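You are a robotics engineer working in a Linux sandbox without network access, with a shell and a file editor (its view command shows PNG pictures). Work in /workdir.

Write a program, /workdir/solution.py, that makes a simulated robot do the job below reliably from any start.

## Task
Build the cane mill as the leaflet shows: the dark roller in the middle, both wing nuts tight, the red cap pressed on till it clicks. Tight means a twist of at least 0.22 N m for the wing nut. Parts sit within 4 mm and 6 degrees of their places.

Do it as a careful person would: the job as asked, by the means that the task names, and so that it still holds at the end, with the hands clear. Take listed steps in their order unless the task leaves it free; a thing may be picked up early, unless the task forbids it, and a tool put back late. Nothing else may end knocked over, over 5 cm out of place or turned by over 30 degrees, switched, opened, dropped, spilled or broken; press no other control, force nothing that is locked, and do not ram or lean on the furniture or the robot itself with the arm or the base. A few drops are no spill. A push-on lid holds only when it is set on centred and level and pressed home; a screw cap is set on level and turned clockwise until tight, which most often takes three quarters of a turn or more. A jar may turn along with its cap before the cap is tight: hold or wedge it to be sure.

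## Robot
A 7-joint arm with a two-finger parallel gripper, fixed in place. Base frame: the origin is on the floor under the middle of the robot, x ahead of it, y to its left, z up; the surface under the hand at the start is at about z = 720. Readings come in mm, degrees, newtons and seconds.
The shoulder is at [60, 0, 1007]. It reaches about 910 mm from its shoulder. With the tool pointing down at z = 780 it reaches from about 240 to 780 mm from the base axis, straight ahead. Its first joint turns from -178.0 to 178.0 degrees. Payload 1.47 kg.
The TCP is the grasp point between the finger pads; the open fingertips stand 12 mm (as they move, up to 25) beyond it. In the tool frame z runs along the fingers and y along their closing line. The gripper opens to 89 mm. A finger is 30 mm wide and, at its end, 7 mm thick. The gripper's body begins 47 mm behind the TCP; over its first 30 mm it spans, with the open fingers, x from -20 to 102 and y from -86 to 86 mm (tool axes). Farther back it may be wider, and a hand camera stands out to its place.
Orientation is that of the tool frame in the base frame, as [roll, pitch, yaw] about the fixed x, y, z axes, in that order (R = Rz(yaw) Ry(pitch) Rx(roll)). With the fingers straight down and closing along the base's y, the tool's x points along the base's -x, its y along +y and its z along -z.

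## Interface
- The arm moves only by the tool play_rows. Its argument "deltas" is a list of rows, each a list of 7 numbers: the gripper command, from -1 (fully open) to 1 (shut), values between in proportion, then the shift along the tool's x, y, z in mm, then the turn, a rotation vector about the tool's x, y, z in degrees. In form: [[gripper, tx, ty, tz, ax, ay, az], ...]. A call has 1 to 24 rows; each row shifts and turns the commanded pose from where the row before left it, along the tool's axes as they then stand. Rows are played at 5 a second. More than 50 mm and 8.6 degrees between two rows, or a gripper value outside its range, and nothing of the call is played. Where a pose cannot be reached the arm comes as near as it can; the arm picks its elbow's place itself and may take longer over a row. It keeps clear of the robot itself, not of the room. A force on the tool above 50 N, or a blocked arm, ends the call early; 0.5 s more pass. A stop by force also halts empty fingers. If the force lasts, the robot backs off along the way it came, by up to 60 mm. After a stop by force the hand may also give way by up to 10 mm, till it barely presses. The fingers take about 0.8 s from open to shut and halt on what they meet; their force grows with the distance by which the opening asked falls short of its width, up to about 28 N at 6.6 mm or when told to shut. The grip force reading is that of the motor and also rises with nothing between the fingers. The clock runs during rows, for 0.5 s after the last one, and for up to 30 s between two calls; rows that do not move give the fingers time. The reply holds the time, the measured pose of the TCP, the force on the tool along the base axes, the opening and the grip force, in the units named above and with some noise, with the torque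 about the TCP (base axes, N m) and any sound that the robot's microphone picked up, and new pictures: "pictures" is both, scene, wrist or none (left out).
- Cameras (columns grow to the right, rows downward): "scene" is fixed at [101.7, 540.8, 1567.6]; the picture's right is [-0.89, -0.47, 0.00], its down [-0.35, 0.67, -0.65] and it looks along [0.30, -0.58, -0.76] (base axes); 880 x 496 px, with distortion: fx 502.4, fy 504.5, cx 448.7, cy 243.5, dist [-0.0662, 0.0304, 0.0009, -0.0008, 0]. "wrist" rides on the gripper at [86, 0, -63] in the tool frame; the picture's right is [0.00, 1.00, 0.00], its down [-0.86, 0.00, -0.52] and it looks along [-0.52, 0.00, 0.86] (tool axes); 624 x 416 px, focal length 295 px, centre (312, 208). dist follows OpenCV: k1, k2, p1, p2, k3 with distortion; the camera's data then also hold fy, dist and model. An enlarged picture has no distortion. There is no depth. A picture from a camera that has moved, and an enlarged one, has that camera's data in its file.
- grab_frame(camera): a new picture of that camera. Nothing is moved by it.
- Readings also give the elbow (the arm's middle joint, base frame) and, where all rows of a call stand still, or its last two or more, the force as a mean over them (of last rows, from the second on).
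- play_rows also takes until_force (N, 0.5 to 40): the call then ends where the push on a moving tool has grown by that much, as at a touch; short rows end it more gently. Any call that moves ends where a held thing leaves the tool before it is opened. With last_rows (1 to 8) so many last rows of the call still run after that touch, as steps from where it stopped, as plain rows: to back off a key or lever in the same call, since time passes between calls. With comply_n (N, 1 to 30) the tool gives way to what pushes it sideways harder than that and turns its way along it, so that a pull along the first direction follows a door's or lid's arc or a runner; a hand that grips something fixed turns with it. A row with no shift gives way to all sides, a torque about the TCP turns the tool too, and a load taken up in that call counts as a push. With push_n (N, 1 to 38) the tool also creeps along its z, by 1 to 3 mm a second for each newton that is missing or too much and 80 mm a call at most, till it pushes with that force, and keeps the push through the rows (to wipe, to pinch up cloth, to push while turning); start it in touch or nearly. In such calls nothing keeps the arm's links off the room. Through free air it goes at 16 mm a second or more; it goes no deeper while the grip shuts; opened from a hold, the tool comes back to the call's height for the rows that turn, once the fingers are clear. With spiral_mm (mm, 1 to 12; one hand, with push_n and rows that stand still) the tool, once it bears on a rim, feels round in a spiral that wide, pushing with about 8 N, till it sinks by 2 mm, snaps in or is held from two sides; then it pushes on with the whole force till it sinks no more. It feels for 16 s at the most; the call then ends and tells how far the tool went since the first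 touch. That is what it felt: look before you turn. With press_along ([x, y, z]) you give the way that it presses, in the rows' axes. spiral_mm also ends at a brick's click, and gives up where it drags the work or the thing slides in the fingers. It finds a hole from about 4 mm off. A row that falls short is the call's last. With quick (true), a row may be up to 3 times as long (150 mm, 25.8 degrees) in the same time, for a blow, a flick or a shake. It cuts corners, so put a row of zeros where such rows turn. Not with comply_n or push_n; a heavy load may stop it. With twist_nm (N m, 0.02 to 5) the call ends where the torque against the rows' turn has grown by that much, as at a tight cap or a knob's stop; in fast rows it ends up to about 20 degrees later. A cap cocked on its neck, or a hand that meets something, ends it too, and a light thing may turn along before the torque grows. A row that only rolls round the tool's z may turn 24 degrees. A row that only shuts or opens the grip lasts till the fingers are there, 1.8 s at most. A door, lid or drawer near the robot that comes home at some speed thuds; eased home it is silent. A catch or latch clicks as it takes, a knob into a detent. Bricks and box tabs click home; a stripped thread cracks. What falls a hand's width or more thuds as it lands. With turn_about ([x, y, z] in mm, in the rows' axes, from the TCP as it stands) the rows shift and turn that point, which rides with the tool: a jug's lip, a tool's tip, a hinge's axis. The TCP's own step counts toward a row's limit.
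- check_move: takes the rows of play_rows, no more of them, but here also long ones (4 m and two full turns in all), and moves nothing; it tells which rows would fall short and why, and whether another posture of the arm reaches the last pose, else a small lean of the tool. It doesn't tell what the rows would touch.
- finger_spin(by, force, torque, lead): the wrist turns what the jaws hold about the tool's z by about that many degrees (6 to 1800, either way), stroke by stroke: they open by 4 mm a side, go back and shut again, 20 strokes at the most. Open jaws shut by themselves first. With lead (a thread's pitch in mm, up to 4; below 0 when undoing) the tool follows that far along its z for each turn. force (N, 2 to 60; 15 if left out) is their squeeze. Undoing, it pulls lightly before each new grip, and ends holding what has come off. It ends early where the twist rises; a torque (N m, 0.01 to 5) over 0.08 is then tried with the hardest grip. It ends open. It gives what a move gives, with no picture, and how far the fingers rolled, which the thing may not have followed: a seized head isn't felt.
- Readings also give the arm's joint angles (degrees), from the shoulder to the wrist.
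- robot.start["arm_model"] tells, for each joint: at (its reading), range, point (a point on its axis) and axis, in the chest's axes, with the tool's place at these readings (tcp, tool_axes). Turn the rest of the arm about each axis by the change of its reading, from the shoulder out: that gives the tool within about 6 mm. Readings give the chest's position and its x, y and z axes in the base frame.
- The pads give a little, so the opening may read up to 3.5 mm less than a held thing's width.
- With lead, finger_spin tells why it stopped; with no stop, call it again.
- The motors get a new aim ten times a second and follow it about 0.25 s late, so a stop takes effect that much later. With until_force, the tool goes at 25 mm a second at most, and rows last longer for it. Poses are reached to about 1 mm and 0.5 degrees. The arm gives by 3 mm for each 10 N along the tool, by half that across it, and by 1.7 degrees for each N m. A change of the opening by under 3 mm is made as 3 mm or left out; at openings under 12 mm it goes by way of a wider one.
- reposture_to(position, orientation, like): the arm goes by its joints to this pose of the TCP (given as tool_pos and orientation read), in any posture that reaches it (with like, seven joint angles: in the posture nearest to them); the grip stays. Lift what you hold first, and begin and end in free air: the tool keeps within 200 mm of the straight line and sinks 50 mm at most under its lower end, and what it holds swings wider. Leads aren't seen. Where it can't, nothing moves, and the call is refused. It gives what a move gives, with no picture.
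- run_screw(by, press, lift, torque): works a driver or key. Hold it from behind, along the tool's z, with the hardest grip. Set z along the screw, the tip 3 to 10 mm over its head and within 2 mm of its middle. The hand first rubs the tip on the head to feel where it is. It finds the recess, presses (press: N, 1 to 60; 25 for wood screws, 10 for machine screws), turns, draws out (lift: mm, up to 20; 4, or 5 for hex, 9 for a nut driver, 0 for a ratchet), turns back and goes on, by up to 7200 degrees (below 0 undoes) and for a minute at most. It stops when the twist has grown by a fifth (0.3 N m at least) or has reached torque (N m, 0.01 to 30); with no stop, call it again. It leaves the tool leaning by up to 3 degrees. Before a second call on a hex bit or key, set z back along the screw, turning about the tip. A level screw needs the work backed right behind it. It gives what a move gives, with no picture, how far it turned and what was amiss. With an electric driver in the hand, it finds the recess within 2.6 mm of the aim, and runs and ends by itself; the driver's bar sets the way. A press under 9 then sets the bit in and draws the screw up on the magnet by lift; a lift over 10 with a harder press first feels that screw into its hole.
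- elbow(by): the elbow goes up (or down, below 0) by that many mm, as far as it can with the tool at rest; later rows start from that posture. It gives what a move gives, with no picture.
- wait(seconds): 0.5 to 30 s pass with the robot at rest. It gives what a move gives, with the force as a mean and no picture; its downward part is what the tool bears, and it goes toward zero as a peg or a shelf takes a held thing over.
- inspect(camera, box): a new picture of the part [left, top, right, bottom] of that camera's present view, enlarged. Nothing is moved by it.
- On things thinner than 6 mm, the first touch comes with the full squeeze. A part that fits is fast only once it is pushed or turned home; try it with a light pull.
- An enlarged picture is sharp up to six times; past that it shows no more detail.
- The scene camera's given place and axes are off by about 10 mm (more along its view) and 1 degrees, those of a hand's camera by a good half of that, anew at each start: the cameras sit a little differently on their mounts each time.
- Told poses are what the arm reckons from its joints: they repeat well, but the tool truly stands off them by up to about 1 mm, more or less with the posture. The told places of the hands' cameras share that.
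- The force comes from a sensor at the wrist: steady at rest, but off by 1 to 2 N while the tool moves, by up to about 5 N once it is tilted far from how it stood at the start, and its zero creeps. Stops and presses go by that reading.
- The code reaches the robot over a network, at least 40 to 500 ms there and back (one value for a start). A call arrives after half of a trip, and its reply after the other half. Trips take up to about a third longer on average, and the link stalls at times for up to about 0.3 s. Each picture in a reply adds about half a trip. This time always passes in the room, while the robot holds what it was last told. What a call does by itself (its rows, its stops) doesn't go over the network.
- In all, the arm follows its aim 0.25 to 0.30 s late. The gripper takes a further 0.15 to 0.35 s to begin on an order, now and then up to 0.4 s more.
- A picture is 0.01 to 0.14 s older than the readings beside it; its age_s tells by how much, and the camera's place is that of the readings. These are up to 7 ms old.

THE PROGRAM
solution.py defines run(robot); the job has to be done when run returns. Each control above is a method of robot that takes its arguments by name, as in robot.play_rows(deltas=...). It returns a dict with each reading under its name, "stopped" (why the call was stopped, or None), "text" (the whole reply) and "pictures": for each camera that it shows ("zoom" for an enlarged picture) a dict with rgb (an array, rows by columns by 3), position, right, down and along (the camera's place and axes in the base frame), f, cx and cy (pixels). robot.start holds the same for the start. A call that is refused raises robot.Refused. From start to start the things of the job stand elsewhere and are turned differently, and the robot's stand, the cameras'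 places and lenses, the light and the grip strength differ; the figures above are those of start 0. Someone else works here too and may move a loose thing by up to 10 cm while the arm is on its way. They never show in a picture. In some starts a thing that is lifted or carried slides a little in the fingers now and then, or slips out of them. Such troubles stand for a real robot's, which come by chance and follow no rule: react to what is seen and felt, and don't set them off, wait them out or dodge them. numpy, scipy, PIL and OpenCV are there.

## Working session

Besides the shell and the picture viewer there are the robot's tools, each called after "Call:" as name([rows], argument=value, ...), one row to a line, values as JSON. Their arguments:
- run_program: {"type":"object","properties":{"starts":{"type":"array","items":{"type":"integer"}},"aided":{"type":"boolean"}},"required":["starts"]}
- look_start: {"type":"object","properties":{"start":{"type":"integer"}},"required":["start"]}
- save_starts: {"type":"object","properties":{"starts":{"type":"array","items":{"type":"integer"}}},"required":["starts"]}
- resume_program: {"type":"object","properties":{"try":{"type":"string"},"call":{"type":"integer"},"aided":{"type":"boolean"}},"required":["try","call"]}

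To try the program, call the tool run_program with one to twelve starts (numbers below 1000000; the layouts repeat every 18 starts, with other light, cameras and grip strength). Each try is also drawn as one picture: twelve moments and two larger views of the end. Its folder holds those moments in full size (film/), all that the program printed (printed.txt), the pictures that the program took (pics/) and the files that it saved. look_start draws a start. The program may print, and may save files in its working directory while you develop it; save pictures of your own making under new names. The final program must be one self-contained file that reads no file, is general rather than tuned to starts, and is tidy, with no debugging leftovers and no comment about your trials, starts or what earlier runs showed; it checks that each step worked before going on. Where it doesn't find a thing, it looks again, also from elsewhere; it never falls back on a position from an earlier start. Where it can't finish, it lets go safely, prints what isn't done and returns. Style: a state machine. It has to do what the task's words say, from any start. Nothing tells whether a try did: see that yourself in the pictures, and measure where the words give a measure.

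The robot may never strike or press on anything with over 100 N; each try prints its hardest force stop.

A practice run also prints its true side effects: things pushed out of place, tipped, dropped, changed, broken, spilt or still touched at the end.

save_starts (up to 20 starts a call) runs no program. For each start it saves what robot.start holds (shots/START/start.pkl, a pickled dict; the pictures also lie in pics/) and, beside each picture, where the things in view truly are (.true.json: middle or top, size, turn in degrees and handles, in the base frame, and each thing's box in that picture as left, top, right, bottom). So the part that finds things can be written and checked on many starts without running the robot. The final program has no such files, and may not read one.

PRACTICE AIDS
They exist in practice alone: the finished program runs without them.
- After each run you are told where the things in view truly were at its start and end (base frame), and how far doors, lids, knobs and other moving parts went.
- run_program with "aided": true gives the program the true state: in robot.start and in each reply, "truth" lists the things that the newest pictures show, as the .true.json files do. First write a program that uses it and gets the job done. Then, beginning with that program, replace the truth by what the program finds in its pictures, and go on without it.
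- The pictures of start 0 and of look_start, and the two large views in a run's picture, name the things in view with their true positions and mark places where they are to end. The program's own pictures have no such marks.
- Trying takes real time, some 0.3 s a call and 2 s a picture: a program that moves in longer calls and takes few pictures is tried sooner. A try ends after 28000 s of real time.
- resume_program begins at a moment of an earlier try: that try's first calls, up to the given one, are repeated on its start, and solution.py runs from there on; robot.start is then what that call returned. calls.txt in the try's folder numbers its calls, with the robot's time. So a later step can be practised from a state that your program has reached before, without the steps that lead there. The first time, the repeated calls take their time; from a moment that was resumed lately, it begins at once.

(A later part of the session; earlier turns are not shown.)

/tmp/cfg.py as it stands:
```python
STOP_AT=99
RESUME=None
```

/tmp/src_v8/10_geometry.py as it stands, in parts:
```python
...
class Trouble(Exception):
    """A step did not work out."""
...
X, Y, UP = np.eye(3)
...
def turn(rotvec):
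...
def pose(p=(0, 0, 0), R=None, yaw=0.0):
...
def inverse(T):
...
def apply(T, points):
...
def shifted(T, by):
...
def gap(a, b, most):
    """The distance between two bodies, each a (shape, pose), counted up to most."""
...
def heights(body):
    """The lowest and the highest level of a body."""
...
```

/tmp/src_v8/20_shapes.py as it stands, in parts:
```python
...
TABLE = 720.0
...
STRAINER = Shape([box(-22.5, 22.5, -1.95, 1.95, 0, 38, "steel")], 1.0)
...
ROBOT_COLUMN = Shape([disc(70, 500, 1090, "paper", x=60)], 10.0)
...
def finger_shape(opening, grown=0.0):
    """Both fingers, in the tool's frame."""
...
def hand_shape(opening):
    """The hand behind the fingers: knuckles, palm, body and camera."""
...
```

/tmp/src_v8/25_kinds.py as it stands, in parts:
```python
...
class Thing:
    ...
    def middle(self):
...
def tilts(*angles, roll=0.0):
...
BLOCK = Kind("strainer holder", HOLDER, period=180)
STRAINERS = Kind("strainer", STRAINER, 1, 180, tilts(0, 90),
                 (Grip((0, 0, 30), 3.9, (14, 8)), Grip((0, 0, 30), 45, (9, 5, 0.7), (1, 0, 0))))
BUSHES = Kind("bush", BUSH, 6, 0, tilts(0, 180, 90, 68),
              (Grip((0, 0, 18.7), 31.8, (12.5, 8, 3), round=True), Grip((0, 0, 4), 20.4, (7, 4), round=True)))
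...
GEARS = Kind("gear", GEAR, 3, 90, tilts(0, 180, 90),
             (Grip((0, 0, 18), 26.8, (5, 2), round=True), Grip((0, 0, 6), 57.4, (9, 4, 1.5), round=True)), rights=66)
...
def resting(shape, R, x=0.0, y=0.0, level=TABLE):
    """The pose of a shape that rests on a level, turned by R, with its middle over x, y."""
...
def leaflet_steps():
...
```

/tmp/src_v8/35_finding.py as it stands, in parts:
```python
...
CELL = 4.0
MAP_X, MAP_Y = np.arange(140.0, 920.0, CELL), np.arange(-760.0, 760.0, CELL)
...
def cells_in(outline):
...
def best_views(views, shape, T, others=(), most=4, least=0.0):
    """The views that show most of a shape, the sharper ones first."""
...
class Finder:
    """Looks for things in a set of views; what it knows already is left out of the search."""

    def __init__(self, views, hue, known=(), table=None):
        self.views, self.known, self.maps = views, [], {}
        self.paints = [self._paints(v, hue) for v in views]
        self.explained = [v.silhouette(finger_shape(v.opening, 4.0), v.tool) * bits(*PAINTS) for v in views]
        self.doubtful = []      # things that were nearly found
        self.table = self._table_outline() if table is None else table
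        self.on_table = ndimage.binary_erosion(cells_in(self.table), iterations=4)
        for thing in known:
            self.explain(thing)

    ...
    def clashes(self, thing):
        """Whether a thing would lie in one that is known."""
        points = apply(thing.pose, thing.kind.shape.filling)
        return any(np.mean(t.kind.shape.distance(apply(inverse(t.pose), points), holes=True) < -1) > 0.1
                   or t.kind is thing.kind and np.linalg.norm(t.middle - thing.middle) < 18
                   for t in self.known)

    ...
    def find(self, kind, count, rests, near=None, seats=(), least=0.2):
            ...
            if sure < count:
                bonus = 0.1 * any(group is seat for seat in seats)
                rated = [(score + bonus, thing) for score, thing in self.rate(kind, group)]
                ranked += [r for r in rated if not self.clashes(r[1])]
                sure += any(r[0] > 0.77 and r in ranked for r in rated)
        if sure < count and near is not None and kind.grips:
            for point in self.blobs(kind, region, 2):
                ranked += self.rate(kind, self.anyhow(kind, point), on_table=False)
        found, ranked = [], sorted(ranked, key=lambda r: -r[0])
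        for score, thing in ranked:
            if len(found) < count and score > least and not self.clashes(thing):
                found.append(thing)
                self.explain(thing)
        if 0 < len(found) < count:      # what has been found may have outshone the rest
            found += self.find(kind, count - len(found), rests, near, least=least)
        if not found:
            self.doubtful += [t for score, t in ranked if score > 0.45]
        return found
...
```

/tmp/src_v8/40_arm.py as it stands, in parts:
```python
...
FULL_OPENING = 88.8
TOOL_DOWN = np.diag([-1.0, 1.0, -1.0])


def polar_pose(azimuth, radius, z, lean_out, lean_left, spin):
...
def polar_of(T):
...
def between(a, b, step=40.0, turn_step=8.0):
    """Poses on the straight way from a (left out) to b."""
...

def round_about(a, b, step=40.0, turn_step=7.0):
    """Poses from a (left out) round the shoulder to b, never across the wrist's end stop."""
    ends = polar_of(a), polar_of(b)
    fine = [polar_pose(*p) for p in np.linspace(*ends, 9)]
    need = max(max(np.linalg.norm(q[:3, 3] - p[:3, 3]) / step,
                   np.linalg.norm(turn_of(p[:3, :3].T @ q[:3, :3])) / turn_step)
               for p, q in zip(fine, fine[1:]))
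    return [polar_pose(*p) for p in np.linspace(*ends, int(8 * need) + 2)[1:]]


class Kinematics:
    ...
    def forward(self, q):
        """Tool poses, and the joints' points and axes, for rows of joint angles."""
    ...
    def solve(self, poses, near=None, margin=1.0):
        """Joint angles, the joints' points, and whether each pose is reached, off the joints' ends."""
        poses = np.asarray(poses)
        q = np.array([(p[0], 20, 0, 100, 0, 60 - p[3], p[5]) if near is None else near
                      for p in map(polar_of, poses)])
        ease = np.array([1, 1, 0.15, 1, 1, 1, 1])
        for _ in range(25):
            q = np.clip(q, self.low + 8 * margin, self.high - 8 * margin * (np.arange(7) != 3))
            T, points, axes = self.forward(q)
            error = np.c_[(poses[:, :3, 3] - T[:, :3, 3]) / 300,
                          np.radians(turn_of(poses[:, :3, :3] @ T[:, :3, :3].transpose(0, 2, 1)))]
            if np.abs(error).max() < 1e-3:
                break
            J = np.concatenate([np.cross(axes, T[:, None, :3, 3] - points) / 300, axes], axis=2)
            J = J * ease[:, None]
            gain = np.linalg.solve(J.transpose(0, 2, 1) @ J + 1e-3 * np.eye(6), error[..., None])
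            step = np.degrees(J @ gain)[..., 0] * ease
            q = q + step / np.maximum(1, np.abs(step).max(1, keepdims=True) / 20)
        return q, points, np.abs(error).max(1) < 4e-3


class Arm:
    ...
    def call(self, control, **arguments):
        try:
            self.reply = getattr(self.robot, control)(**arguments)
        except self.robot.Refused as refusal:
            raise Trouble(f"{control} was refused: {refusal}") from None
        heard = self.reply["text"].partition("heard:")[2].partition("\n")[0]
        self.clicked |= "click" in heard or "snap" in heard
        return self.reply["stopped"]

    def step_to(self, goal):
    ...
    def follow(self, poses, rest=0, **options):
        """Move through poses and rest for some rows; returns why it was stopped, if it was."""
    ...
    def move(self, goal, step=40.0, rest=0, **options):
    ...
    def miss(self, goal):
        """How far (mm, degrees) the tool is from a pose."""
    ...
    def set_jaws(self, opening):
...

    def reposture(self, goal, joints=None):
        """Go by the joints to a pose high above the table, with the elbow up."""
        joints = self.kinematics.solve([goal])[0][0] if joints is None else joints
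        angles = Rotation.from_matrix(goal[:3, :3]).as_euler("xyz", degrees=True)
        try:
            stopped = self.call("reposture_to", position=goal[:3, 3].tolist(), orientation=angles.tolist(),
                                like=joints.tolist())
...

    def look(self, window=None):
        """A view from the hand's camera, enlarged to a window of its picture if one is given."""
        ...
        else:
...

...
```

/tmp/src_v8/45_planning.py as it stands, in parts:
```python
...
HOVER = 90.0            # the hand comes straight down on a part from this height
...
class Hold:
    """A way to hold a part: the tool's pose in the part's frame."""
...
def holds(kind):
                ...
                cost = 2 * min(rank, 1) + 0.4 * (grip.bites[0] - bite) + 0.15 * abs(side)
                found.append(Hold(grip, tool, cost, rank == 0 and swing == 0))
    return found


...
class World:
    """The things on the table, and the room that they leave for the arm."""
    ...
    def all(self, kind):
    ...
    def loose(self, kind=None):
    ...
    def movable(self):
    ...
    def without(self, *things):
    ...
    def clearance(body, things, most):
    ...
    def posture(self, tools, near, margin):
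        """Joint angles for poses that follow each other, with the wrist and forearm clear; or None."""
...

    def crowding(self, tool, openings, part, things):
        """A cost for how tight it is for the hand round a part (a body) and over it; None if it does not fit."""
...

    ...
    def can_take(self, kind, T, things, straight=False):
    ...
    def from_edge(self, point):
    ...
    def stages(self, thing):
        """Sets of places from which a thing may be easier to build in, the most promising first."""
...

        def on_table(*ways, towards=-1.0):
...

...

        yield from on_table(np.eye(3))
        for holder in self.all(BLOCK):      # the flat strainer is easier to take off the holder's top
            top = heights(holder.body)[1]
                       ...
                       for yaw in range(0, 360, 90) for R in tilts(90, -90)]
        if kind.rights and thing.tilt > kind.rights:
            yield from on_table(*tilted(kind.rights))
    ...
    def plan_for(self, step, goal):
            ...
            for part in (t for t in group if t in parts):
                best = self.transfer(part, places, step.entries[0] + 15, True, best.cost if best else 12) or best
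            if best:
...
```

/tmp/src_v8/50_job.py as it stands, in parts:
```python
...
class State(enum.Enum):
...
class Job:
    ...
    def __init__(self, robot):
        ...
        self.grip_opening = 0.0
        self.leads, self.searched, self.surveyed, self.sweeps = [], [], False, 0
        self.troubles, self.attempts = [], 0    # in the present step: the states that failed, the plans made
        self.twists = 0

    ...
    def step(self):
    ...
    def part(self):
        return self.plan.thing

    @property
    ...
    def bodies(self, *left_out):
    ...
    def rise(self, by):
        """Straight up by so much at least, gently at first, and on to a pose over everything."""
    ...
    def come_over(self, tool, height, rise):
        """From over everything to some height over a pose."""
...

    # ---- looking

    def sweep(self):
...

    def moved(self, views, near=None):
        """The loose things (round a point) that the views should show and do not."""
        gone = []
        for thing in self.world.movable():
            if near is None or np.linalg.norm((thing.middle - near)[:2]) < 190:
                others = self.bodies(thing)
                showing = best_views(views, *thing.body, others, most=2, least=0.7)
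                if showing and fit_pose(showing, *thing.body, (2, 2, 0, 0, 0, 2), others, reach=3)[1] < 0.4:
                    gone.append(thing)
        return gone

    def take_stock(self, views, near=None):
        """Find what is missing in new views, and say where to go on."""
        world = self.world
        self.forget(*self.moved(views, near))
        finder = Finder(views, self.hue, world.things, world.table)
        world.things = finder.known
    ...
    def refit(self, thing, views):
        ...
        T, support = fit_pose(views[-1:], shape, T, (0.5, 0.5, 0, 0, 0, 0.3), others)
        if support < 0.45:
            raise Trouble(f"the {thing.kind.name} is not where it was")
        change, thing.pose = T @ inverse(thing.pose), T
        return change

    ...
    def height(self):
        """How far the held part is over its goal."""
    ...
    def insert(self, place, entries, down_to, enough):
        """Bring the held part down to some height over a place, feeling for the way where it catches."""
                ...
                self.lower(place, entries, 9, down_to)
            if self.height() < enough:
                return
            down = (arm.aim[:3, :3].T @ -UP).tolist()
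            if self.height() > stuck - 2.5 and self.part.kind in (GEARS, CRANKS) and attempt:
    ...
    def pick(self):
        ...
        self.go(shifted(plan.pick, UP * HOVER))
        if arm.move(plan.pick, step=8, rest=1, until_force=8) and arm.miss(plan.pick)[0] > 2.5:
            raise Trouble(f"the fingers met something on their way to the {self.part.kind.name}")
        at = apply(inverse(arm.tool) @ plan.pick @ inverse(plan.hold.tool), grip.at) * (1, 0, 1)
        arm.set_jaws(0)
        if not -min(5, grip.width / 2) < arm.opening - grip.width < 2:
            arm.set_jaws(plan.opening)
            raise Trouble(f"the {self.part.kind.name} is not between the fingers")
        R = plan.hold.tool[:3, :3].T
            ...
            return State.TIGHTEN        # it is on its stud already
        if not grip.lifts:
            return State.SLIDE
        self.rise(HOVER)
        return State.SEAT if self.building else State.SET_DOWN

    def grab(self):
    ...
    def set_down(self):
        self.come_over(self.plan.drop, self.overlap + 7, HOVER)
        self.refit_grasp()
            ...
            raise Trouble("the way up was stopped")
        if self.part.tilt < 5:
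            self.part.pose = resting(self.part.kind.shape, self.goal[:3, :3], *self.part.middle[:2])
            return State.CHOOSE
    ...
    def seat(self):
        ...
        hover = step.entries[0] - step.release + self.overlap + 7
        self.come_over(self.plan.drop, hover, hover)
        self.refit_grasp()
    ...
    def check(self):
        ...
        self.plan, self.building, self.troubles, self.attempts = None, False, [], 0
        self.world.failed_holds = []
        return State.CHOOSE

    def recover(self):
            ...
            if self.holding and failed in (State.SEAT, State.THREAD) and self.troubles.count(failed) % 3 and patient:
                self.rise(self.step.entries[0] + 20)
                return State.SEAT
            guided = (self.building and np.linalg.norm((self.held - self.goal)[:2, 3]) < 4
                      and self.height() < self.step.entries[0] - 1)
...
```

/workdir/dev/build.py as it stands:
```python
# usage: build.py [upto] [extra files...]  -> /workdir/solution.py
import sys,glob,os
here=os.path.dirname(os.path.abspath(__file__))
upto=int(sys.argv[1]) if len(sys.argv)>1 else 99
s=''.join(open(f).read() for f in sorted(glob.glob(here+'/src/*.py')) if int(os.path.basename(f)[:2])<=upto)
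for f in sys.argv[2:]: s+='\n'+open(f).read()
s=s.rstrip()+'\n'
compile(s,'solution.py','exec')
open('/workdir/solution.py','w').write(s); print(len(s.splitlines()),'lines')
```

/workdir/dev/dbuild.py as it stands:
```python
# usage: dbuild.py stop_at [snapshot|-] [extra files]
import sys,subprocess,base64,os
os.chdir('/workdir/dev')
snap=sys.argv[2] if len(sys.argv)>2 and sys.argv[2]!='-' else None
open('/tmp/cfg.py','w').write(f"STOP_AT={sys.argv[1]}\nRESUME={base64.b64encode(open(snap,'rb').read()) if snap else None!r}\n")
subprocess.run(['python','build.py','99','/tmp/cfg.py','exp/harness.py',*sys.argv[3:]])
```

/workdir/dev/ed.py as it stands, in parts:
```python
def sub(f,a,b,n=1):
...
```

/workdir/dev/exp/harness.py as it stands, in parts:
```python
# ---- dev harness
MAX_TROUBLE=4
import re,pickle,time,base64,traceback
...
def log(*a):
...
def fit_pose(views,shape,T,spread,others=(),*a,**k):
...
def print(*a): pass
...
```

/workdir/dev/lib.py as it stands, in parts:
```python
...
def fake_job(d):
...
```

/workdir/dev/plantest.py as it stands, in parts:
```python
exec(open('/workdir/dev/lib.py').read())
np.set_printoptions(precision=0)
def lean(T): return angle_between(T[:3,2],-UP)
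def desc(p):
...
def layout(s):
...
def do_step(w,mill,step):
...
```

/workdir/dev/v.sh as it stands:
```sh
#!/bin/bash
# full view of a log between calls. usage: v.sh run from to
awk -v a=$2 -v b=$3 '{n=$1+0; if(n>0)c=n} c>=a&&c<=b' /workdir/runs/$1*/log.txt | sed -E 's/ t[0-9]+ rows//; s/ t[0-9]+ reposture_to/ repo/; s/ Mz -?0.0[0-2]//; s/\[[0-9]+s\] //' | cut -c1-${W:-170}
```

```bash
cd /workdir/dev; cat > /tmp/e.py <<'EOF'
import sys; sys.path.insert(0,'/workdir/dev')
from ed import *
# ---- arm
f='40_arm.py'
sub(f,'''        q = np.array([(p[0], 20, 0, 100, 0, 60 - p[3], p[5]) if near is None else near
                      for p in map(polar_of, poses)])
''','''        if near is None:
            near = [(p[0], 20, 0, 100, 0, 60 - p[3], p[5]) for p in map(polar_of, poses)]
        q = np.broadcast_to(near, (len(poses), 7))
''')
sub(f,'''        return self.reply["stopped"]
''','''        return self.reply["stopped"] or (OUT_OF_REACH if OUT_OF_REACH in self.reply["text"] else None)
''')
sub(f,'''TOOL_DOWN = np.diag([-1.0, 1.0, -1.0])
''','''TOOL_DOWN = np.diag([-1.0, 1.0, -1.0])
OUT_OF_REACH = "out of reach"
''')
between(f,'    def reposture(self','    def look(self','''    def reposture(self, goal, joints=None, splits=2):
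        """Go by the joints to a pose high above the table, with the elbow up."""
        joints = self.kinematics.solve([goal])[0][0] if joints is None else joints
        angles = Rotation.from_matrix(goal[:3, :3]).as_euler("xyz", degrees=True)
        try:
            stopped = self.call("reposture_to", position=goal[:3, 3].tolist(), orientation=angles.tolist(),
                                like=joints.tolist())
        except Trouble:
            if not splits:
                raise
            halfway = (self.joints + joints) / 2        # the tool would sink too far there: lift it
            via = self.kinematics.forward(halfway[None])[0][0]
            via[2, 3] = max(via[2, 3], min(self.aim[2, 3], goal[2, 3]))
            return (self.reposture(via, self.kinematics.solve([via], halfway)[0][0], splits - 1)
                    or self.reposture(goal, joints, splits - 1))
        self.aim = self.tool if stopped else goal
        return stopped

''')
sub(f,'def round_about(a, b, step=40.0, turn_step=7.0):','def round_about(a, b, step=30.0, turn_step=7.0):')
# ---- planning
f='45_planning.py'
sub(f,'''                found.append(Hold(grip, tool, cost, rank == 0 and swing == 0))
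''','''                straight = abs(swing) <= 45 if kind is STRAINERS else rank == swing == 0
                found.append(Hold(grip, tool, cost, straight))
''')
sub(f,'''    def crowding(self, tool''','''    def low_way(self, start, end, things, load, sag):
        """Poses from start to end that keep just over the things; None if the arm cannot follow them.

        The load, a body in the tool's frame, is given room to slide down by sag.
        """
        relief = np.full((len(MAP_Y), len(MAP_X)), TABLE)
        for corners in (apply(t.pose, solid.corners) for t in things for solid in t.kind.shape.solids):
            under = cells_in(cv2.convexHull(np.float32(corners[:, :2]))[:, 0])
            relief[under] = np.maximum(relief[under], corners[:, 2].max())
        relief = ndimage.maximum_filter(relief, 13) + 12
        hand = np.vstack([finger_shape(40.0).samples, hand_shape(60.0).samples])
        course, levels = [start, *round_about(start, end)], []
        for T in course:
            points = np.vstack([apply(T, hand), apply(T @ load[1], load[0].samples) - UP * sag])
            cells = (points[:, 1::-1] - (MAP_Y[0], MAP_X[0])).T / CELL
            ground = ndimage.map_coordinates(relief, cells, order=0, mode="nearest")
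            levels.append(T[2, 3] + (ground - points[:, 2]).max())
        levels = ndimage.maximum_filter1d(levels, 3)
        levels = np.minimum(np.maximum.accumulate(levels), np.maximum.accumulate(levels[::-1])[::-1])
        course = [shifted(T, UP * (level - T[2, 3])) for T, level in zip(course, levels)]
        path = between(start, shifted(start, UP * 20), 10)
        for T in (*course, end):
            path += between(path[-1], T, 32)
        if any(gap((hand_shape(60.0), T), (ROBOT_COLUMN, pose()), 25) < 25 for T in course):
            return None
        return None if self.posture(path, self.kinematics.solve(path)[0], 0.5) is None else path

    def crowding(self, tool''')
between(f,'''        yield from on_table(np.eye(3))
''','''        if kind.rights and''','''        if kind is STRAINERS:       # it does not stand by itself, and lying it is best taken off something narrow
            for stand in (t for t in self.loose(BUSHES) + self.loose(GEARS) + self.all(BLOCK) if t.tilt < 5):
                places = [resting(shape, turn(UP * yaw) @ R, *stand.middle[:2], heights(stand.body)[1])
                          for yaw in range(0, 360, 30) for R in tilts(90, -90)]
                yield [T for T in places if self.can_take(kind, T, self.without(thing), straight=True)]
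            return
        yield from on_table(np.eye(3))
''')
# ---- finding
f='35_finding.py'
sub(f,'''    def __init__(self, views, hue, known=(), table=None):
        self.views, self.known, self.maps = views, [], {}
''','''    def __init__(self, views, hue, known=(), table=None, mistaken=()):
        self.views, self.known, self.maps = views, [], {}
        self.mistaken = mistaken        # earlier finds that a closer look did not bear out
''')
sub(f,'holes=True) < -1) > 0.1\n','holes=True) < -1) > 0.06\n')
sub(f,'''        found, ranked = [], sorted(ranked, key=lambda r: -r[0])
''','''        ranked = [(score - 0.08 * sum(t.kind is kind and np.linalg.norm(t.middle - thing.middle) < 10
                                      for t in self.mistaken), thing) for score, thing in ranked]
        found, ranked = [], sorted(ranked, key=lambda r: -r[0])
''')
# ---- job
f='50_job.py'
sub(f,'''        self.leads, self.searched, self.surveyed, self.sweeps = [], [], False, 0
''','''        self.leads, self.searched, self.surveyed, self.sweeps = [], [], False, 0
        self.mistaken = []      # finds that a closer look did not bear out
''')
sub(f,'Finder(views, self.hue, world.things, world.table)','Finder(views, self.hue, world.things, world.table, self.mistaken)')
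sub(f,'''        if support < 0.45:
            raise Trouble(f"the {thing.kind.name} is not where it was")
''','''        if support < 0.45:
            self.mistaken.append(thing)
            raise Trouble(f"the {thing.kind.name} is not where it was")
''')
sub(f,'''        self.world.failed_holds = []
''','''        self.world.failed_holds, self.mistaken = [], []
''')
between(f,'    def moved(self','    def take_stock','''    def moved(self, views, near=None):
        """The loose things (round a point) that the views should show and do not; nudged ones are followed."""
        gone = []
        for thing in self.world.movable():
            if near is None or np.linalg.norm((thing.middle - near)[:2]) < 190:
                others = self.bodies(thing)
                showing = best_views(views, *thing.body, others, most=2, least=0.7)
                if showing:
                    T, support = fit_pose(showing, *thing.body, (2, 2, 0, 0, 0, 2), others, reach=3)
                    if support < 0.4:
                        gone.append(thing)
                    elif support > 0.7 and np.linalg.norm((T - thing.pose)[:3, 3]) > 2.5 and thing is not self.part:
                        thing.pose = T
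        return gone

''')
sub(f,'''        return self.plan.thing
''','''        return self.plan and self.plan.thing
''')
sub(f,'''    # ---- looking
''','''    def carry_over(self, height, rise):
        """Take the held part to some height over its goal; low, so that it cannot fall far."""
        arm, end = self.arm, shifted(self.plan.drop, UP * height)
        load = self.part.kind.shape, self.grasp
        path = self.world.low_way(arm.aim, end, self.world.without(self.part), load, self.overlap)
        stopped = path and arm.follow(path, rest=2)
        if stopped and stopped != OUT_OF_REACH:
            raise Trouble(f"the {self.part.kind.name} did not arrive ({stopped})")
        if stopped or not path:
            self.rise(0 if path else HOVER)
            self.come_over(self.plan.drop, height, rise)

    # ---- looking
''')
sub(f,'''        if not grip.lifts:
            return State.SLIDE
        self.rise(HOVER)
        return State.SEAT if self.building else State.SET_DOWN
''','''        return State.SEAT if self.building else State.SET_DOWN if grip.lifts else State.SLIDE
''')
sub(f,'self.come_over(self.plan.drop, self.overlap + 7, HOVER)','self.carry_over(self.overlap + 7, HOVER)')
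sub(f,'self.come_over(self.plan.drop, hover, hover)','self.carry_over(hover, hover)')
sub(f,'''                self.rise(self.step.entries[0] + 20)
                return State.SEAT
''','''                return State.SEAT
''')
sub(f,'''        if self.part.tilt < 5:
            self.part.pose = resting(''','''        if self.part.kind is STRAINERS:
            return State.CHOOSE
        if self.part.tilt < 5:
            self.part.pose = resting(''')
sub(f,'''        if arm.move(plan.pick, step=8, rest=1, until_force=8) and arm.miss(plan.pick)[0] > 2.5:
            raise Trouble(f"the fingers met something on their way to the {self.part.kind.name}")
        at = apply(inverse(arm.tool) @ plan.pick @ inverse(plan.hold.tool), grip.at) * (1, 0, 1)
        arm.set_jaws(0)
''','''        if arm.move(plan.pick, step=8, rest=1, until_force=8) and arm.miss(plan.pick)[0] > 2.5:
            raise Trouble(f"the fingers met something on their way to the {self.part.kind.name}")
        if heights(self.part.body)[1] < TABLE + 6:      # so flat that the fingertips have to brush the table
            arm.move(shifted(plan.pick, -UP * 4), step=2)
        arm.set_jaws(0)
        at = apply(inverse(arm.tool) @ plan.pick @ inverse(plan.hold.tool), grip.at) * (1, 0, 1)
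''')
sub(f,'''            if self.height() < enough:
                return
''','''            if self.height() < enough or attempt and self.height() < min(entries[-1] - 6, 12):
                return      # past all rims, it is more likely to have slid in the fingers than to be caught
''')
sub('exp/harness.py','MAX_TROUBLE=4','MAX_TROUBLE=8')
sub('exp/harness.py',"def lean(T)","""_lw=World.low_way
def low_way(s,a,b,*r):
    p=_lw(s,a,b,*r); log('  way','HIGH' if p is None else f'low {len(p)} z',*([] if p is None else [np.array([T[2,3]-TABLE for T in p[2::max(1,len(p)//8)]]).round().astype(int)])); return p
World.low_way=low_way
def lean(T)""")
EOF
python /tmp/e.py; cat plantest.py
```

```text
exec(open('/workdir/dev/lib.py').read())
np.set_printoptions(precision=0)
def lean(T): return angle_between(T[:3,2],-UP)
def desc(p):
    h=p.hold; return f'g{-1 if h.rough else p.thing.kind.grips.index(h.grip)} hc{h.cost:.1f} c{p.cost:.1f} L{lean(p.pick):.0f}/{lean(p.drop):.0f}'
def layout(s):
    he,L,table=pickle.load(open(f'survey/found{s}.pkl','rb'))
    st=pickle.load(open(f'/workdir/shots/{s}/start.pkl','rb'))
    w=World(Kinematics(st)); w.table=table
    w.things=[Thing(KINDS[n],T) for n,T in L if n!='leaflet']; mill=w.all(MILL)[0]
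    if s!=9: w.things.append(Thing(SHEET,mill.pose@pose((165,-30,0))))
    return w,mill
def settle(p):
    T=p.drop@inverse(p.hold.tool); k=p.thing.kind; t=angle_between(T[:3,2],UP); m=apply(T,k.shape.middle)
    if 1<t<k.rights+1:
        R=turn(unit(np.cross(T[:3,2],UP))*t)@T[:3,:3]; return resting(k.shape,R,*m[:2])
    if k is NUTS and abs(t-90)<1: return resting(k.shape,T[:3,:3]@turn(UP*(19 if abs(T[2,0])<.1 else 0)),*m[:2])
    return T
def do_step(w,mill,step):
    goal=mill.pose@step.place; out=''; t1=time.time()
    for n in range(5):
        try: p,b=w.plan_for(step,goal)
        except Trouble: out+=f' NO PLAN {[(t.middle,round(t.tilt)) for t in w.loose(step.kind)]}'; p=None; break
        if b: out+=f' build {desc(p)}'; break
        T=p.drop@inverse(p.hold.tool); out+=f' {p.thing.middle[:2]}@{p.thing.tilt:.0f}>{angle_between(T[:3,2],UP):.0f} {desc(p)};'; p.thing.pose=settle(p)
    else: out+=' LOOP'
    t=p.thing if p else (w.loose(step.kind)+[Thing(step.kind,goal)])[0]; t.pose=goal if not p or not b else shifted(p.drop@inverse(p.hold.tool),-UP*step.release); t.built_in=True
    return out+f' {time.time()-t1:.0f}s',n,p
def one(s):
    w,mill=layout(s); out=f'== {s}\n'; t0=time.time()
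    for step in leaflet_steps():
        o,n,p=do_step(w,mill,step)
        if VERB or not p or p.cost>6 or n>(step.kind is NUTS) or step.kind is NUTS and s<3: out+=f'  {step.name}:{o}\n'
    return out[:-1]+f'  t={time.time()-t0:.0f}\n'
if __name__=='__main__':
    S=[int(a) for a in sys.argv[1:]]; VERB=len(S)<2
    import multiprocessing as mp
    with mp.Pool(2) as p:
        for o in p.imap(one,S): print(o,end='',flush=True)
```

```bash
cd /workdir/dev; cat > waytest.py <<'EOF'
exec(open('/workdir/dev/plantest.py').read().split("def one(s)")[0])
def one(s):
    w,mill=layout(s); out=f'== {s} '; t0=time.time(); zs=[]; pf=w.plan_for; worst=99; tw=0
    def spy(step,goal):
        nonlocal out,worst,tw
        p,b=pf(step,goal); others=w.without(p.thing); load=(p.thing.kind.shape,inverse(p.hold.tool))
        h=(step.entries[0]-step.release+20) if b else 20
        t=time.time(); path=w.low_way(p.pick,shifted(p.drop,UP*h),others,load,13); tw=max(tw,time.time()-t)
        if path is None: out+=f'[{p.thing.kind.name} b{int(b)} L{lean(p.pick):.0f}/{lean(p.drop):.0f} r{polar_of(p.pick)[1]:.0f} s{polar_of(p.pick)[5]:.0f}/{polar_of(p.drop)[5]:.0f}] '
        else:
            zs.extend(heights((load[0],T@load[1]))[0]-TABLE for T in path)
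            mid=[T for T in path if min(np.linalg.norm((T-E)[:2,3]) for E in (p.pick,p.drop))>3]
            for T in mid[::2]: worst=min(worst,*(w.clearance(b_,others,30) for b_ in((hand_shape(40.),T),(finger_shape(40.),T),(load[0],T@load[1]))))
        if step.kind is STRAINERS and (not b or p.cost>3): out+=f'STRAINER {b} {desc(p)} '
        return p,b
    w.plan_for=spy
    for step in leaflet_steps(): do_step(w,mill,step)
    return out+f'z med {np.median(zs):.0f} mean {np.mean(zs):.0f} clear {worst:.0f} tw {tw:.1f}\n'
if __name__=='__main__':
    import multiprocessing as mp
    with mp.Pool(3) as p:
        for o in p.imap(one,[int(a) for a in sys.argv[1:]]): print(o,end='',flush=True)
EOF
nproc; timeout 560 python waytest.py 0 1 2 3 5 9
```

```text
2
== 0 [dark roller b1 L0/0 r638 s-19/-9] [wing nut b0 L57/3 r456 s6/-5] z med 85 mean 103 clear 12 tw 0.1
== 1 [dark roller b1 L1/0 r699 s39/-15] [wing nut b0 L57/33 r450 s-16/-3] [wing nut b0 L0/60 r291 s6/-3] z med 110 mean 111 clear 17 tw 0.1
== 2 STRAINER False g3 hc2.0 c0.1 L0/0 [bush b1 L0/0 r672 s-28/-43] [pale roller b0 L33/57 r468 s-126/3] [wing nut b0 L0/60 r327 s-160/-3] [wing nut b0 L0/60 r276 s-160/-3] z med 99 mean 109 clear 13 tw 0.1
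== 3 STRAINER True g0 hc2.4 c3.3 L1/0 [pillar b0 L10/10 r754 s-7/6] [wing nut b0 L0/60 r376 s159/-6] z med 110 mean 114 clear 12 tw 0.1
== 5 [pillar b1 L0/0 r665 s23/44] [wing nut b0 L33/27 r358 s166/-3] z med 103 mean 114 clear 15 tw 0.1
== 9 [wing nut b0 L0/60 r288 s24/-6] z med 91 mean 104 clear 20 tw 0.1
```

```bash
cd /workdir/dev; cat > /tmp/dbg.py <<'EOF'
exec(open('/workdir/dev/plantest.py').read().split("def one(s)")[0])
step=leaflet_steps()[0]
for f in ('snap_60','snap_92','snap_114','snap_267'):
    j=fake_job(load(f'038_start81/{f}.pkl')); print(f,do_step(j.world,j.mill,step)[0])
rng=np.random.default_rng(0)
for f in sorted(glob.glob('/workdir/runs/038*/snap_60.pkl'))+sorted(glob.glob('/workdir/runs/029*/snap_60.pkl')):
    for k in range(2):
        j=fake_job(pickle.load(open(f,'rb'))); w=j.world; t=w.all(STRAINERS)[0]
        while True:
            T=resting(STRAINER,turn(UP*rng.uniform(0,360))@turn(X*90),*(t.middle[:2]+rng.normal(size=2)*60))
            if w.clearance((STRAINER,T),w.without(t),5)>1 and w.from_edge(T[:3,3])>30: break
        t.pose=T; print(f[-25:-12],do_step(w,j.mill,step)[0],flush=True)
EOF
timeout 570 python /tmp/dbg.py
```

```text
snap_60  build g0 hc4.1 c6.2 L10/10 5s
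snap_92  [ 316. -398.]@90>90 g1 hc5.3 c5.4 L0/0; build g1 hc5.2 c11.0 L45/45 11s
snap_114  [ 236. -407.]@90>90 g1 hc5.3 c5.4 L0/0; build g1 hc5.2 c11.0 L45/45 13s
snap_267  [ 307. -378.]@90>90 g1 hc5.3 c5.4 L0/0; build g1 hc5.2 c11.6 L45/45 13s
s/038_start79  [378. -24.]@90>90 g1 hc5.3 c6.0 L0/0; build g1 hc5.3 c12.0 L57/33 10s
s/038_start79  [308. -57.]@90>90 g1 hc5.3 c5.9 L0/0; build g1 hc5.3 c12.0 L57/33 8s
s/038_start80  [385.  14.]@0>0 g1 hc2.0 c2.0 L0/0; NO PLAN [(array([363., 112., 722.]), 90)] 269s
s/038_start80  NO PLAN [(array([245.,  56., 722.]), 90)] 220s
s/038_start81  [305. 236.]@90>90 g1 hc5.3 c5.4 L0/0; build g1 hc5.2 c11.6 L45/45 9s
s/038_start81  [338. 241.]@90>90 g1 hc5.3 c5.4 L0/0; build g1 hc5.2 c11.6 L45/45 11s
```

```bash
cd /workdir/dev; cat > /tmp/dbg.py <<'EOF'
exec(open('/workdir/dev/plantest.py').read().split("def one(s)")[0])
step=leaflet_steps()[0]
j=fake_job(load('038_start80/snap_60.pkl')); w=j.world; t=w.all(STRAINERS)[0]
print([(o.kind.name,o.middle[:2]) for o in w.things])
for xy in ((363,112),(245,56),(300,-100)):
  for yaw in (0,60,120):
    t.pose=resting(STRAINER,turn(UP*yaw)@turn(X*90),*xy); others=w.without(t)
    t0=time.time(); print(xy,yaw,'clear %.0f'%w.clearance(t.body,others,30),'take',w.can_take(STRAINERS,t.pose,others),'%.0fs'%(time.time()-t0),flush=True)
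t0=time.time()
for st in w.stages(t): print(len(st),'%.0fs'%(time.time()-t0),flush=True)
EOF
timeout 570 python /tmp/dbg.py
```

```text
[('base', array([468.,  70.])), ('leaflet', array([739.,  69.])), ('rack', array([521., 376.])), ('gear', array([ 624., -263.])), ('gear', array([ 572., -429.])), ('gear', array([ 544., -147.])), ('head beam', array([ 412., -197.])), ('crank', array([385.,  14.])), ('pillar', array([ 266., -429.])), ('pillar', array([ 277., -300.])), ('dark roller', array([355., 299.])), ('pale roller', array([521., 375.])), ('pale roller', array([358., 536.])), ('strainer holder', array([316.,  96.])), ('bush', array([698., 352.])), ('bush', array([602., 556.])), ('bush', array([235., 338.])), ('bush', array([334., 226.])), ('bush', array([394., 442.])), ('bush', array([574., 144.])), ('red cap', array([279., -74.])), ('strainer', array([316.,  96.])), ('wing nut', array([233., 172.])), ('wing nut', array([617., 286.]))]
(363, 112) 0 clear 6 take False 1s
(363, 112) 60 clear 1 take False 0s
(363, 112) 120 clear 3 take False 0s
(245, 56) 0 clear 30 take False 0s
(245, 56) 60 clear 28 take False 0s
(245, 56) 120 clear 29 take False 0s
(300, -100) 0 clear -4 take True 0s
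(300, -100) 60 clear 2 take True 0s
(300, -100) 120 clear -0 take False 0s
0 18s
6 37s
20 43s
10 57s
4 66s
8 74s
12 82s
12 92s
18 98s
0 107s
```

```bash
cd /workdir/dev; sed -i 's/True, best.cost if best else 12) or best/True, best.cost if best else 14) or best/' src/45_planning.py; python dbuild.py 2 ../runs/038_start81/snap_60.pkl
```

```text
2410 lines
```

Call:
resume_program(try="038_start81", call=60)

```text
start 81: the program ran to its end; ended at 196 s after 81 calls; force stops 0; side effects: none; picture: runs/039_start81/film.png
truly, at the start (base frame, mm): pale roller middle [289.0, 623.0, 786.0], turned -110.0 degrees; brass bush middle [751.0, 378.0, 731.0], turned -60.0 degrees; brass bush middle [613.0, 424.0, 731.0], turned 83.0 degrees; brass bush middle [279.0, 312.0, 731.0], turned 161.0 degrees; black pillar middle [714.0, -225.0, 757.0], turned -70.0 degrees; brass bush middle [334.0, 426.0, 731.0], turned -123.0 degrees; brass bush middle [356.0, 296.0, 731.0], turned -86.0 degrees; brass bush middle [326.0, 526.0, 731.0], turned 106.0 degrees; dark king roller middle [640.0, 145.0, 768.0], turned 129.0 degrees; red head beam middle [377.0, -86.0, 726.0], turned 89.0 degrees; yellow gear middle [496.0, -251.0, 731.0], turned 29.0 degrees; yellow gear middle [294.0, -248.0, 731.0], turned 107.0 degrees; black pillar middle [579.0, -44.0, 757.0], turned -109.0 degrees; yellow gear middle [387.0, -278.0, 731.0], turned -52.0 degrees; mill crank middle [467.0, -130.0, 751.0], turned 45.0 degrees; juice strainer middle [375.0, 132.0, 744.0], turned -83.0 degrees
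truly, at the end (base frame, mm): pale roller middle [289.0, 623.0, 786.0], turned -110.0 degrees; brass bush middle [751.0, 378.0, 731.0], turned -60.0 degrees; brass bush middle [613.0, 424.0, 731.0], turned 83.0 degrees; brass bush middle [279.0, 312.0, 731.0], turned 161.0 degrees; black pillar middle [714.0, -225.0, 757.0], turned -70.0 degrees; brass bush middle [334.0, 426.0, 731.0], turned -123.0 degrees; brass bush middle [480.0, 119.0, 761.0], turned -135.0 degrees; brass bush middle [326.0, 526.0, 731.0], turned 106.0 degrees; dark king roller middle [640.0, 145.0, 768.0], turned 129.0 degrees; red head beam middle [377.0, -86.0, 726.0], turned 89.0 degrees; yellow gear middle [496.0, -251.0, 731.0], turned 29.0 degrees; yellow gear middle [294.0, -248.0, 731.0], turned 107.0 degrees; black pillar middle [579.0, -44.0, 757.0], turned -109.0 degrees; yellow gear middle [387.0, -278.0, 731.0], turned -52.0 degrees; mill crank middle [467.0, -130.0, 751.0], turned 45.0 degrees; juice strainer middle [431.0, 120.0, 765.0], turned -90.0 degrees
built 2 calls 141 real 247s cpu 16s
```

```bash
cd /workdir/dev; python dbuild.py 1 ../runs/038_start81/snap_114.pkl
```

```text
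2410 lines
```

Call:
resume_program(try="038_start81", call=114)

```text
start 81: the program ran to its end; ended at 235 s after 33 calls; force stops 0; side effects: none; picture: runs/040_start81/film.png
truly, at the start (base frame, mm): pale roller middle [289.0, 623.0, 786.0], turned -110.0 degrees; brass bush middle [751.0, 378.0, 731.0], turned -60.0 degrees; brass bush middle [613.0, 424.0, 731.0], turned 83.0 degrees; brass bush middle [279.0, 312.0, 731.0], turned 161.0 degrees; black pillar middle [714.0, -225.0, 757.0], turned -70.0 degrees; brass bush middle [334.0, 426.0, 731.0], turned -123.0 degrees; brass bush middle [356.0, 296.0, 731.0], turned -86.0 degrees; brass bush middle [326.0, 526.0, 731.0], turned 106.0 degrees; dark king roller middle [640.0, 145.0, 768.0], turned 129.0 degrees; red head beam middle [377.0, -86.0, 726.0], turned 89.0 degrees; yellow gear middle [496.0, -251.0, 731.0], turned 29.0 degrees; yellow gear middle [294.0, -248.0, 731.0], turned 107.0 degrees; black pillar middle [579.0, -44.0, 757.0], turned -109.0 degrees; yellow gear middle [387.0, -278.0, 731.0], turned -52.0 degrees; mill crank middle [467.0, -130.0, 751.0], turned 45.0 degrees; juice strainer middle [375.0, 132.0, 744.0], turned -83.0 degrees
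truly, at the end (base frame, mm): pale roller middle [289.0, 623.0, 786.0], turned -110.0 degrees; brass bush middle [751.0, 378.0, 731.0], turned -60.0 degrees; brass bush middle [613.0, 424.0, 731.0], turned 83.0 degrees; brass bush middle [279.0, 312.0, 731.0], turned 161.0 degrees; black pillar middle [714.0, -225.0, 757.0], turned -70.0 degrees; brass bush middle [334.0, 426.0, 731.0], turned -123.0 degrees; brass bush middle [356.0, 296.0, 731.0], turned -86.0 degrees; brass bush middle [326.0, 526.0, 731.0], turned 106.0 degrees; dark king roller middle [640.0, 145.0, 768.0], turned 129.0 degrees; red head beam middle [377.0, -86.0, 726.0], turned 89.0 degrees; yellow gear middle [496.0, -251.0, 731.0], turned 29.0 degrees; yellow gear middle [294.0, -248.0, 731.0], turned 107.0 degrees; black pillar middle [579.0, -44.0, 757.0], turned -109.0 degrees; yellow gear middle [387.0, -278.0, 731.0], turned -52.0 degrees; mill crank middle [467.0, -130.0, 751.0], turned 45.0 degrees; juice strainer middle [431.0, 119.0, 765.0], turned -89.0 degrees
built 1 calls 147 real 92s cpu 15s
```

```bash
cd /workdir/dev; for r in 039 040; do W=180 ./v.sh $r 0 999 | grep -vE "3r z0 -> at|repo -> at|review|LOCATE|CHOOSE" | head -52; done
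```

```text
  plan strainer [374.9 131.5 743.6]@0 build=True g0 hc4.1 c6.2 lean 10/10 spin -76/-73 to [430.6 111.1 794.]
  65 6r z107 -> at [375.7 123. 862.9] e[-0.1 -0.6 0.] F [0. 0.1 -0.6] w 88.90 
  66 fit strainer s 0.84 d(tool) [-0.7 0.5 -0.5] rot [0.1 -0. 0.2]
  66 fit strainer s 0.88 d(tool) [0. 0.1 -0.] rot [-0. 0. -0.1]
66 PICK strainer
  68 1r z-0 -> at [375.8 123. 863.] e[0.5 0.2 -0.2] F [-0.4 -0.2 -0.3] w 20.10 
  69 13r z89 {uf: 8} -> at [375. 122.7 773.3] e[-0.3 -0.2 0.] F [-0.1 0. -0.2] w 20.10 
70 SEAT strainer
  way low 8 z [92 112 124 124 124 119]
  71 10r z-62 -> part [-50. -0.2 70.3] yaw -89.7 tilt 0.1 e[-0.3 -0.4 -0.1] F [-0.2 -0.1 -0.8] w 4.20 
  72 fit strainer s 0.90 d(tool) [-0.6 -0.2 0.] rot [0. -0.2 -0.1]
  73 1r z17 -> part [-49.7 -1.1 53.5] yaw -90.1 tilt 0.2 e[-0.2 -0.9 -0.2] F [-0.2 -0.4 -0.3] w 4.20 
  74 13r z32 {uf: 6} -> part [-49.3 -0.7 26.3] yaw -90.1 tilt 0.1 F [-0.4 0. 0.6] w 4.20 @11: touch
75 CHECK strainer
  76 8r z-174 -> at [430.3 111.6 971.] e[-0.2 0.7 -0.2] F [-0.3 -0.1 -0.2] w 10.60 
  78 4r z0 -> at [370.3 111. 970.6] e[-0.2 0. -0.5] F [-0.7 0. -0.4] w 10.60 
  79 fit strainer s 0.88 d(tool) [0.4 0.5 -0.2] rot [3.1 0.2 -0.5]
  plan bush [355.4 295.3 731.5]@0 build=True g0 hc0.0 c0.4 lean 0/0 spin 0/1 to [480.1 119. 791.3]
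  85 7r z128 -> at [354.4 295.2 840.1] e[-1. -0.1 -0.8] F [0.5 0.3 -0.5] w 88.90 
  86 fit bush s 0.83 d(tool) [-0.1 0.9 0.2] rot [-0.2 -0.2 0.7]
  86 fit bush s 0.86 d(tool) [-0. 0. -0.] rot [-0. 0. 0.]
86 PICK middle lower bush
  88 1r z0 -> at [355.9 295. 840.2] e[-0.2 0.5 -0.6] F [-0.3 -0.1 -0.2] w 47.50 
  89 13r z90 {uf: 8} -> at [355.9 294.8 750.7] e[-0.2 0.3 -0.1] F [-0.2 -0.2 -0.2] w 47.50 
91 TROUBLE in pick: the bush is not between the fingers
91 RECOVER middle lower bush
  92 9r z-218 -> at [356.3 294.5 969.] e[0.2 0. 0.] F [-0.1 -0.2 -0.4] w 47.10 
92 SEARCH middle lower bush
  found [bush [305.7 230.5 731.5]@0 s0.81] missing [] leads []
  plan bush [305.7 230.5 731.5]@0 build=True g0 hc1.8 c1.8 lean 0/0 spin 0/1 to [480.1 119. 795.8]
  107 7r z124 -> at [305. 230.3 844.9] e[-0.7 -0.2 -0.5] F [0.2 -0.1 -0.5] w 88.90 
  108 fit bush s 0.83 d(tool) [0.6 0. -0.] rot [-0.4 0.4 1.3]
  108 fit bush s 0.86 d(tool) [-0.1 0. 0.] rot [0. -0. 0.]
108 PICK middle lower bush
  110 1r z-0 -> at [306.1 231. 845.5] e[-0. 0.3 -0.1] F [-0.2 -0.5 -0.4] w 47.90 
  111 13r z90 {uf: 8} -> at [305.5 231.2 755.4] e[-0.7 0.4 -0.2] F [-0.3 -0.3 -0.2] w 47.90 
112 SEAT middle lower bush
  way low 15 z [60 60 82 105 105 114 124 124 141 141 141 120 100]
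  113 17r z-64 -> part [0.1 -0. 64.9] yaw -165.2 tilt 0.3 e[-0.2 0. 0.1] F [-0.2 -0.3 -1.5] w 31.50 
  114 fit bush s 0.89 d(tool) [0. 0.6 0.1] rot [0.1 -0.6 0.2]
  115 1r z13 -> part [-0.5 0.4 51.3] yaw -164.9 tilt 0.1 e[-0.5 0.5 -0.4] F [-0.3 -0.5 -1.2] w 31.50 
  116 6r z11 {uf: 6} -> part [-0. 0.6 42.1] yaw -164.9 tilt 0.0 e[0. 0.6 1.8] F [-1.7 -0.8 3.3] w 31.50 
117 TWIST middle lower bush
  118 2r z-18 -> at [479.5 119.6 813.8] e[-0.6 0.5 -0.] F [-0.2 -0.4 -0.7] w 38.40 
  120 5r z11 {uf: 4} -> at [479.9 119.4 803.] e[-0.2 0.3 0.2] F [-0.3 -0.5 -0.3] w 38.40 
  122 3r z0 {push_n: 5} -> part [0. 0.5 42.] yaw -164.9 tilt 0.1 F [-3.1 -1.2 5.6] w 31.50 
  123 4r z0 {push_n: 5} -> part [-0.4 0.4 40.5] yaw -161.7 tilt 0.3 F [-1.8 -1.2 2.8] w 31.50 
  124 6r z0 {push_n: 5} -> part [-0.3 0.5 40.2] yaw -161.7 tilt 0.3 F [-2.4 -1.6 5.] w 31.50 
  125 5r z0 {push_n: 5} -> part [-0.2 0.8 39.3] yaw -167.7 tilt 0.3 F [-2.6 -1.1 5.3] w 31.50 
  126 4r z0 {push_n: 5} -> part [-0.2 0.9 38.6] yaw -170.5 tilt 0.4 F [-2.4 -1.3 4.9] w 31.50 
  127 4r z0 {push_n: 5} -> part [-0.2 1. 38.2] yaw -173.4 tilt 0.4 F [-2. -1.6 4.4] Mz 0.04 w 31.50 
  128 4r z0 {push_n: 5} -> part [-0. 1.2 37.9] yaw -176.6 tilt 0.4 F [-1.4 -1.3 5.] Mz 0.06 w 31.50 
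  plan strainer [235.9 -407.4 722.]@90 build=False g1 hc5.3 c5.4 lean 0/0 spin -8/3 to [320.7 517. 767.7]
117 SEARCH strainer
  found [strainer [304.9 -379.6 739.]@0 s0.81] missing [] leads []
  plan strainer [304.9 -379.6 739.]@0 build=True g0 hc0.0 c0.4 lean 0/0 spin -87/-72 to [430.6 119.1 786.3]
  132 6r z118 -> at [305.1 -379.6 850.6] e[0.2 -0. -0.1] F [-0.1 -0.7 -0.9] w 88.90 
  133 fit strainer s 0.67 d(tool) [0.1 -0.2 0.] rot [0.2 0.2 -0.6]
  133 fit strainer s 0.65 d(tool) [0.3 -0.3 -0.5] rot [0.3 0.3 -0.6]
  133 fit strainer s 0.60 d(tool) [-0. 2.5 0.4] rot [-1. -0. -1.4]
  133 fit strainer s 0.53 d(tool) [1.3 -0.9 -2.] rot [2.3 0.7 -1.]
  133 fit strainer s 0.78 d(tool) [0.3 -0. -0.] rot [0. 0. 0.2]
133 PICK strainer
  135 1r z0 -> at [305. -379.5 850.6] e[-0.3 -0.2 -0.1] F [-0.3 -0.3 -0.4] w 20.10 
  136 13r z90 {uf: 8} -> at [305.5 -379.4 761.] e[0.2 -0.1 0.3] F [-0.4 -0.4 -0.1] w 20.10 
137 SEAT strainer
  way low 30 z [75 97 97 116 135 190 218 218 146 116]
  138 24r z-177 -> part [-30.9 -48.4 176.5] yaw -96.0 tilt 0.1 e[0. 0.1 -0.] F [-0.5 -0.4 -0.7] w 4.20 
  139 8r z101 -> part [-49. 0.3 75.1] yaw -90.0 tilt 0.3 e[0.4 0.3 -0.1] F [-0.5 -0.3 -0.8] w 4.20 
  140 fit strainer s 0.81 d(tool) [-0.7 -0.6 -0.8] rot [0.3 0.1 0.5]
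  141 1r z22 -> part [-49.4 -0.7 54.1] yaw -90.1 tilt 0.3 e[-0. -0.6 0.4] F [-0.3 -0.1 -0.6] w 4.20 
  142 13r z33 {uf: 6} -> part [-49.4 -0.3 27.1] yaw -90.1 tilt 0.1 F [-0.8 -0.3 0.7] w 4.20 @11: touch
143 CHECK strainer
  144 8r z-182 -> at [429.8 118.8 969.3] e[-0.7 -0.3 0.2] F [-0.4 -0.4 -0.2] w 10.60 
  146 4r z0 -> at [370.7 118.5 968.7] e[0.2 -0. -0.1] F [-0.8 -0.3 -0.6] w 10.60 
  147 fit strainer s 0.91 d(tool) [-0.1 0.5 -1.5] rot [-0.7 0.3 -0.4]
```

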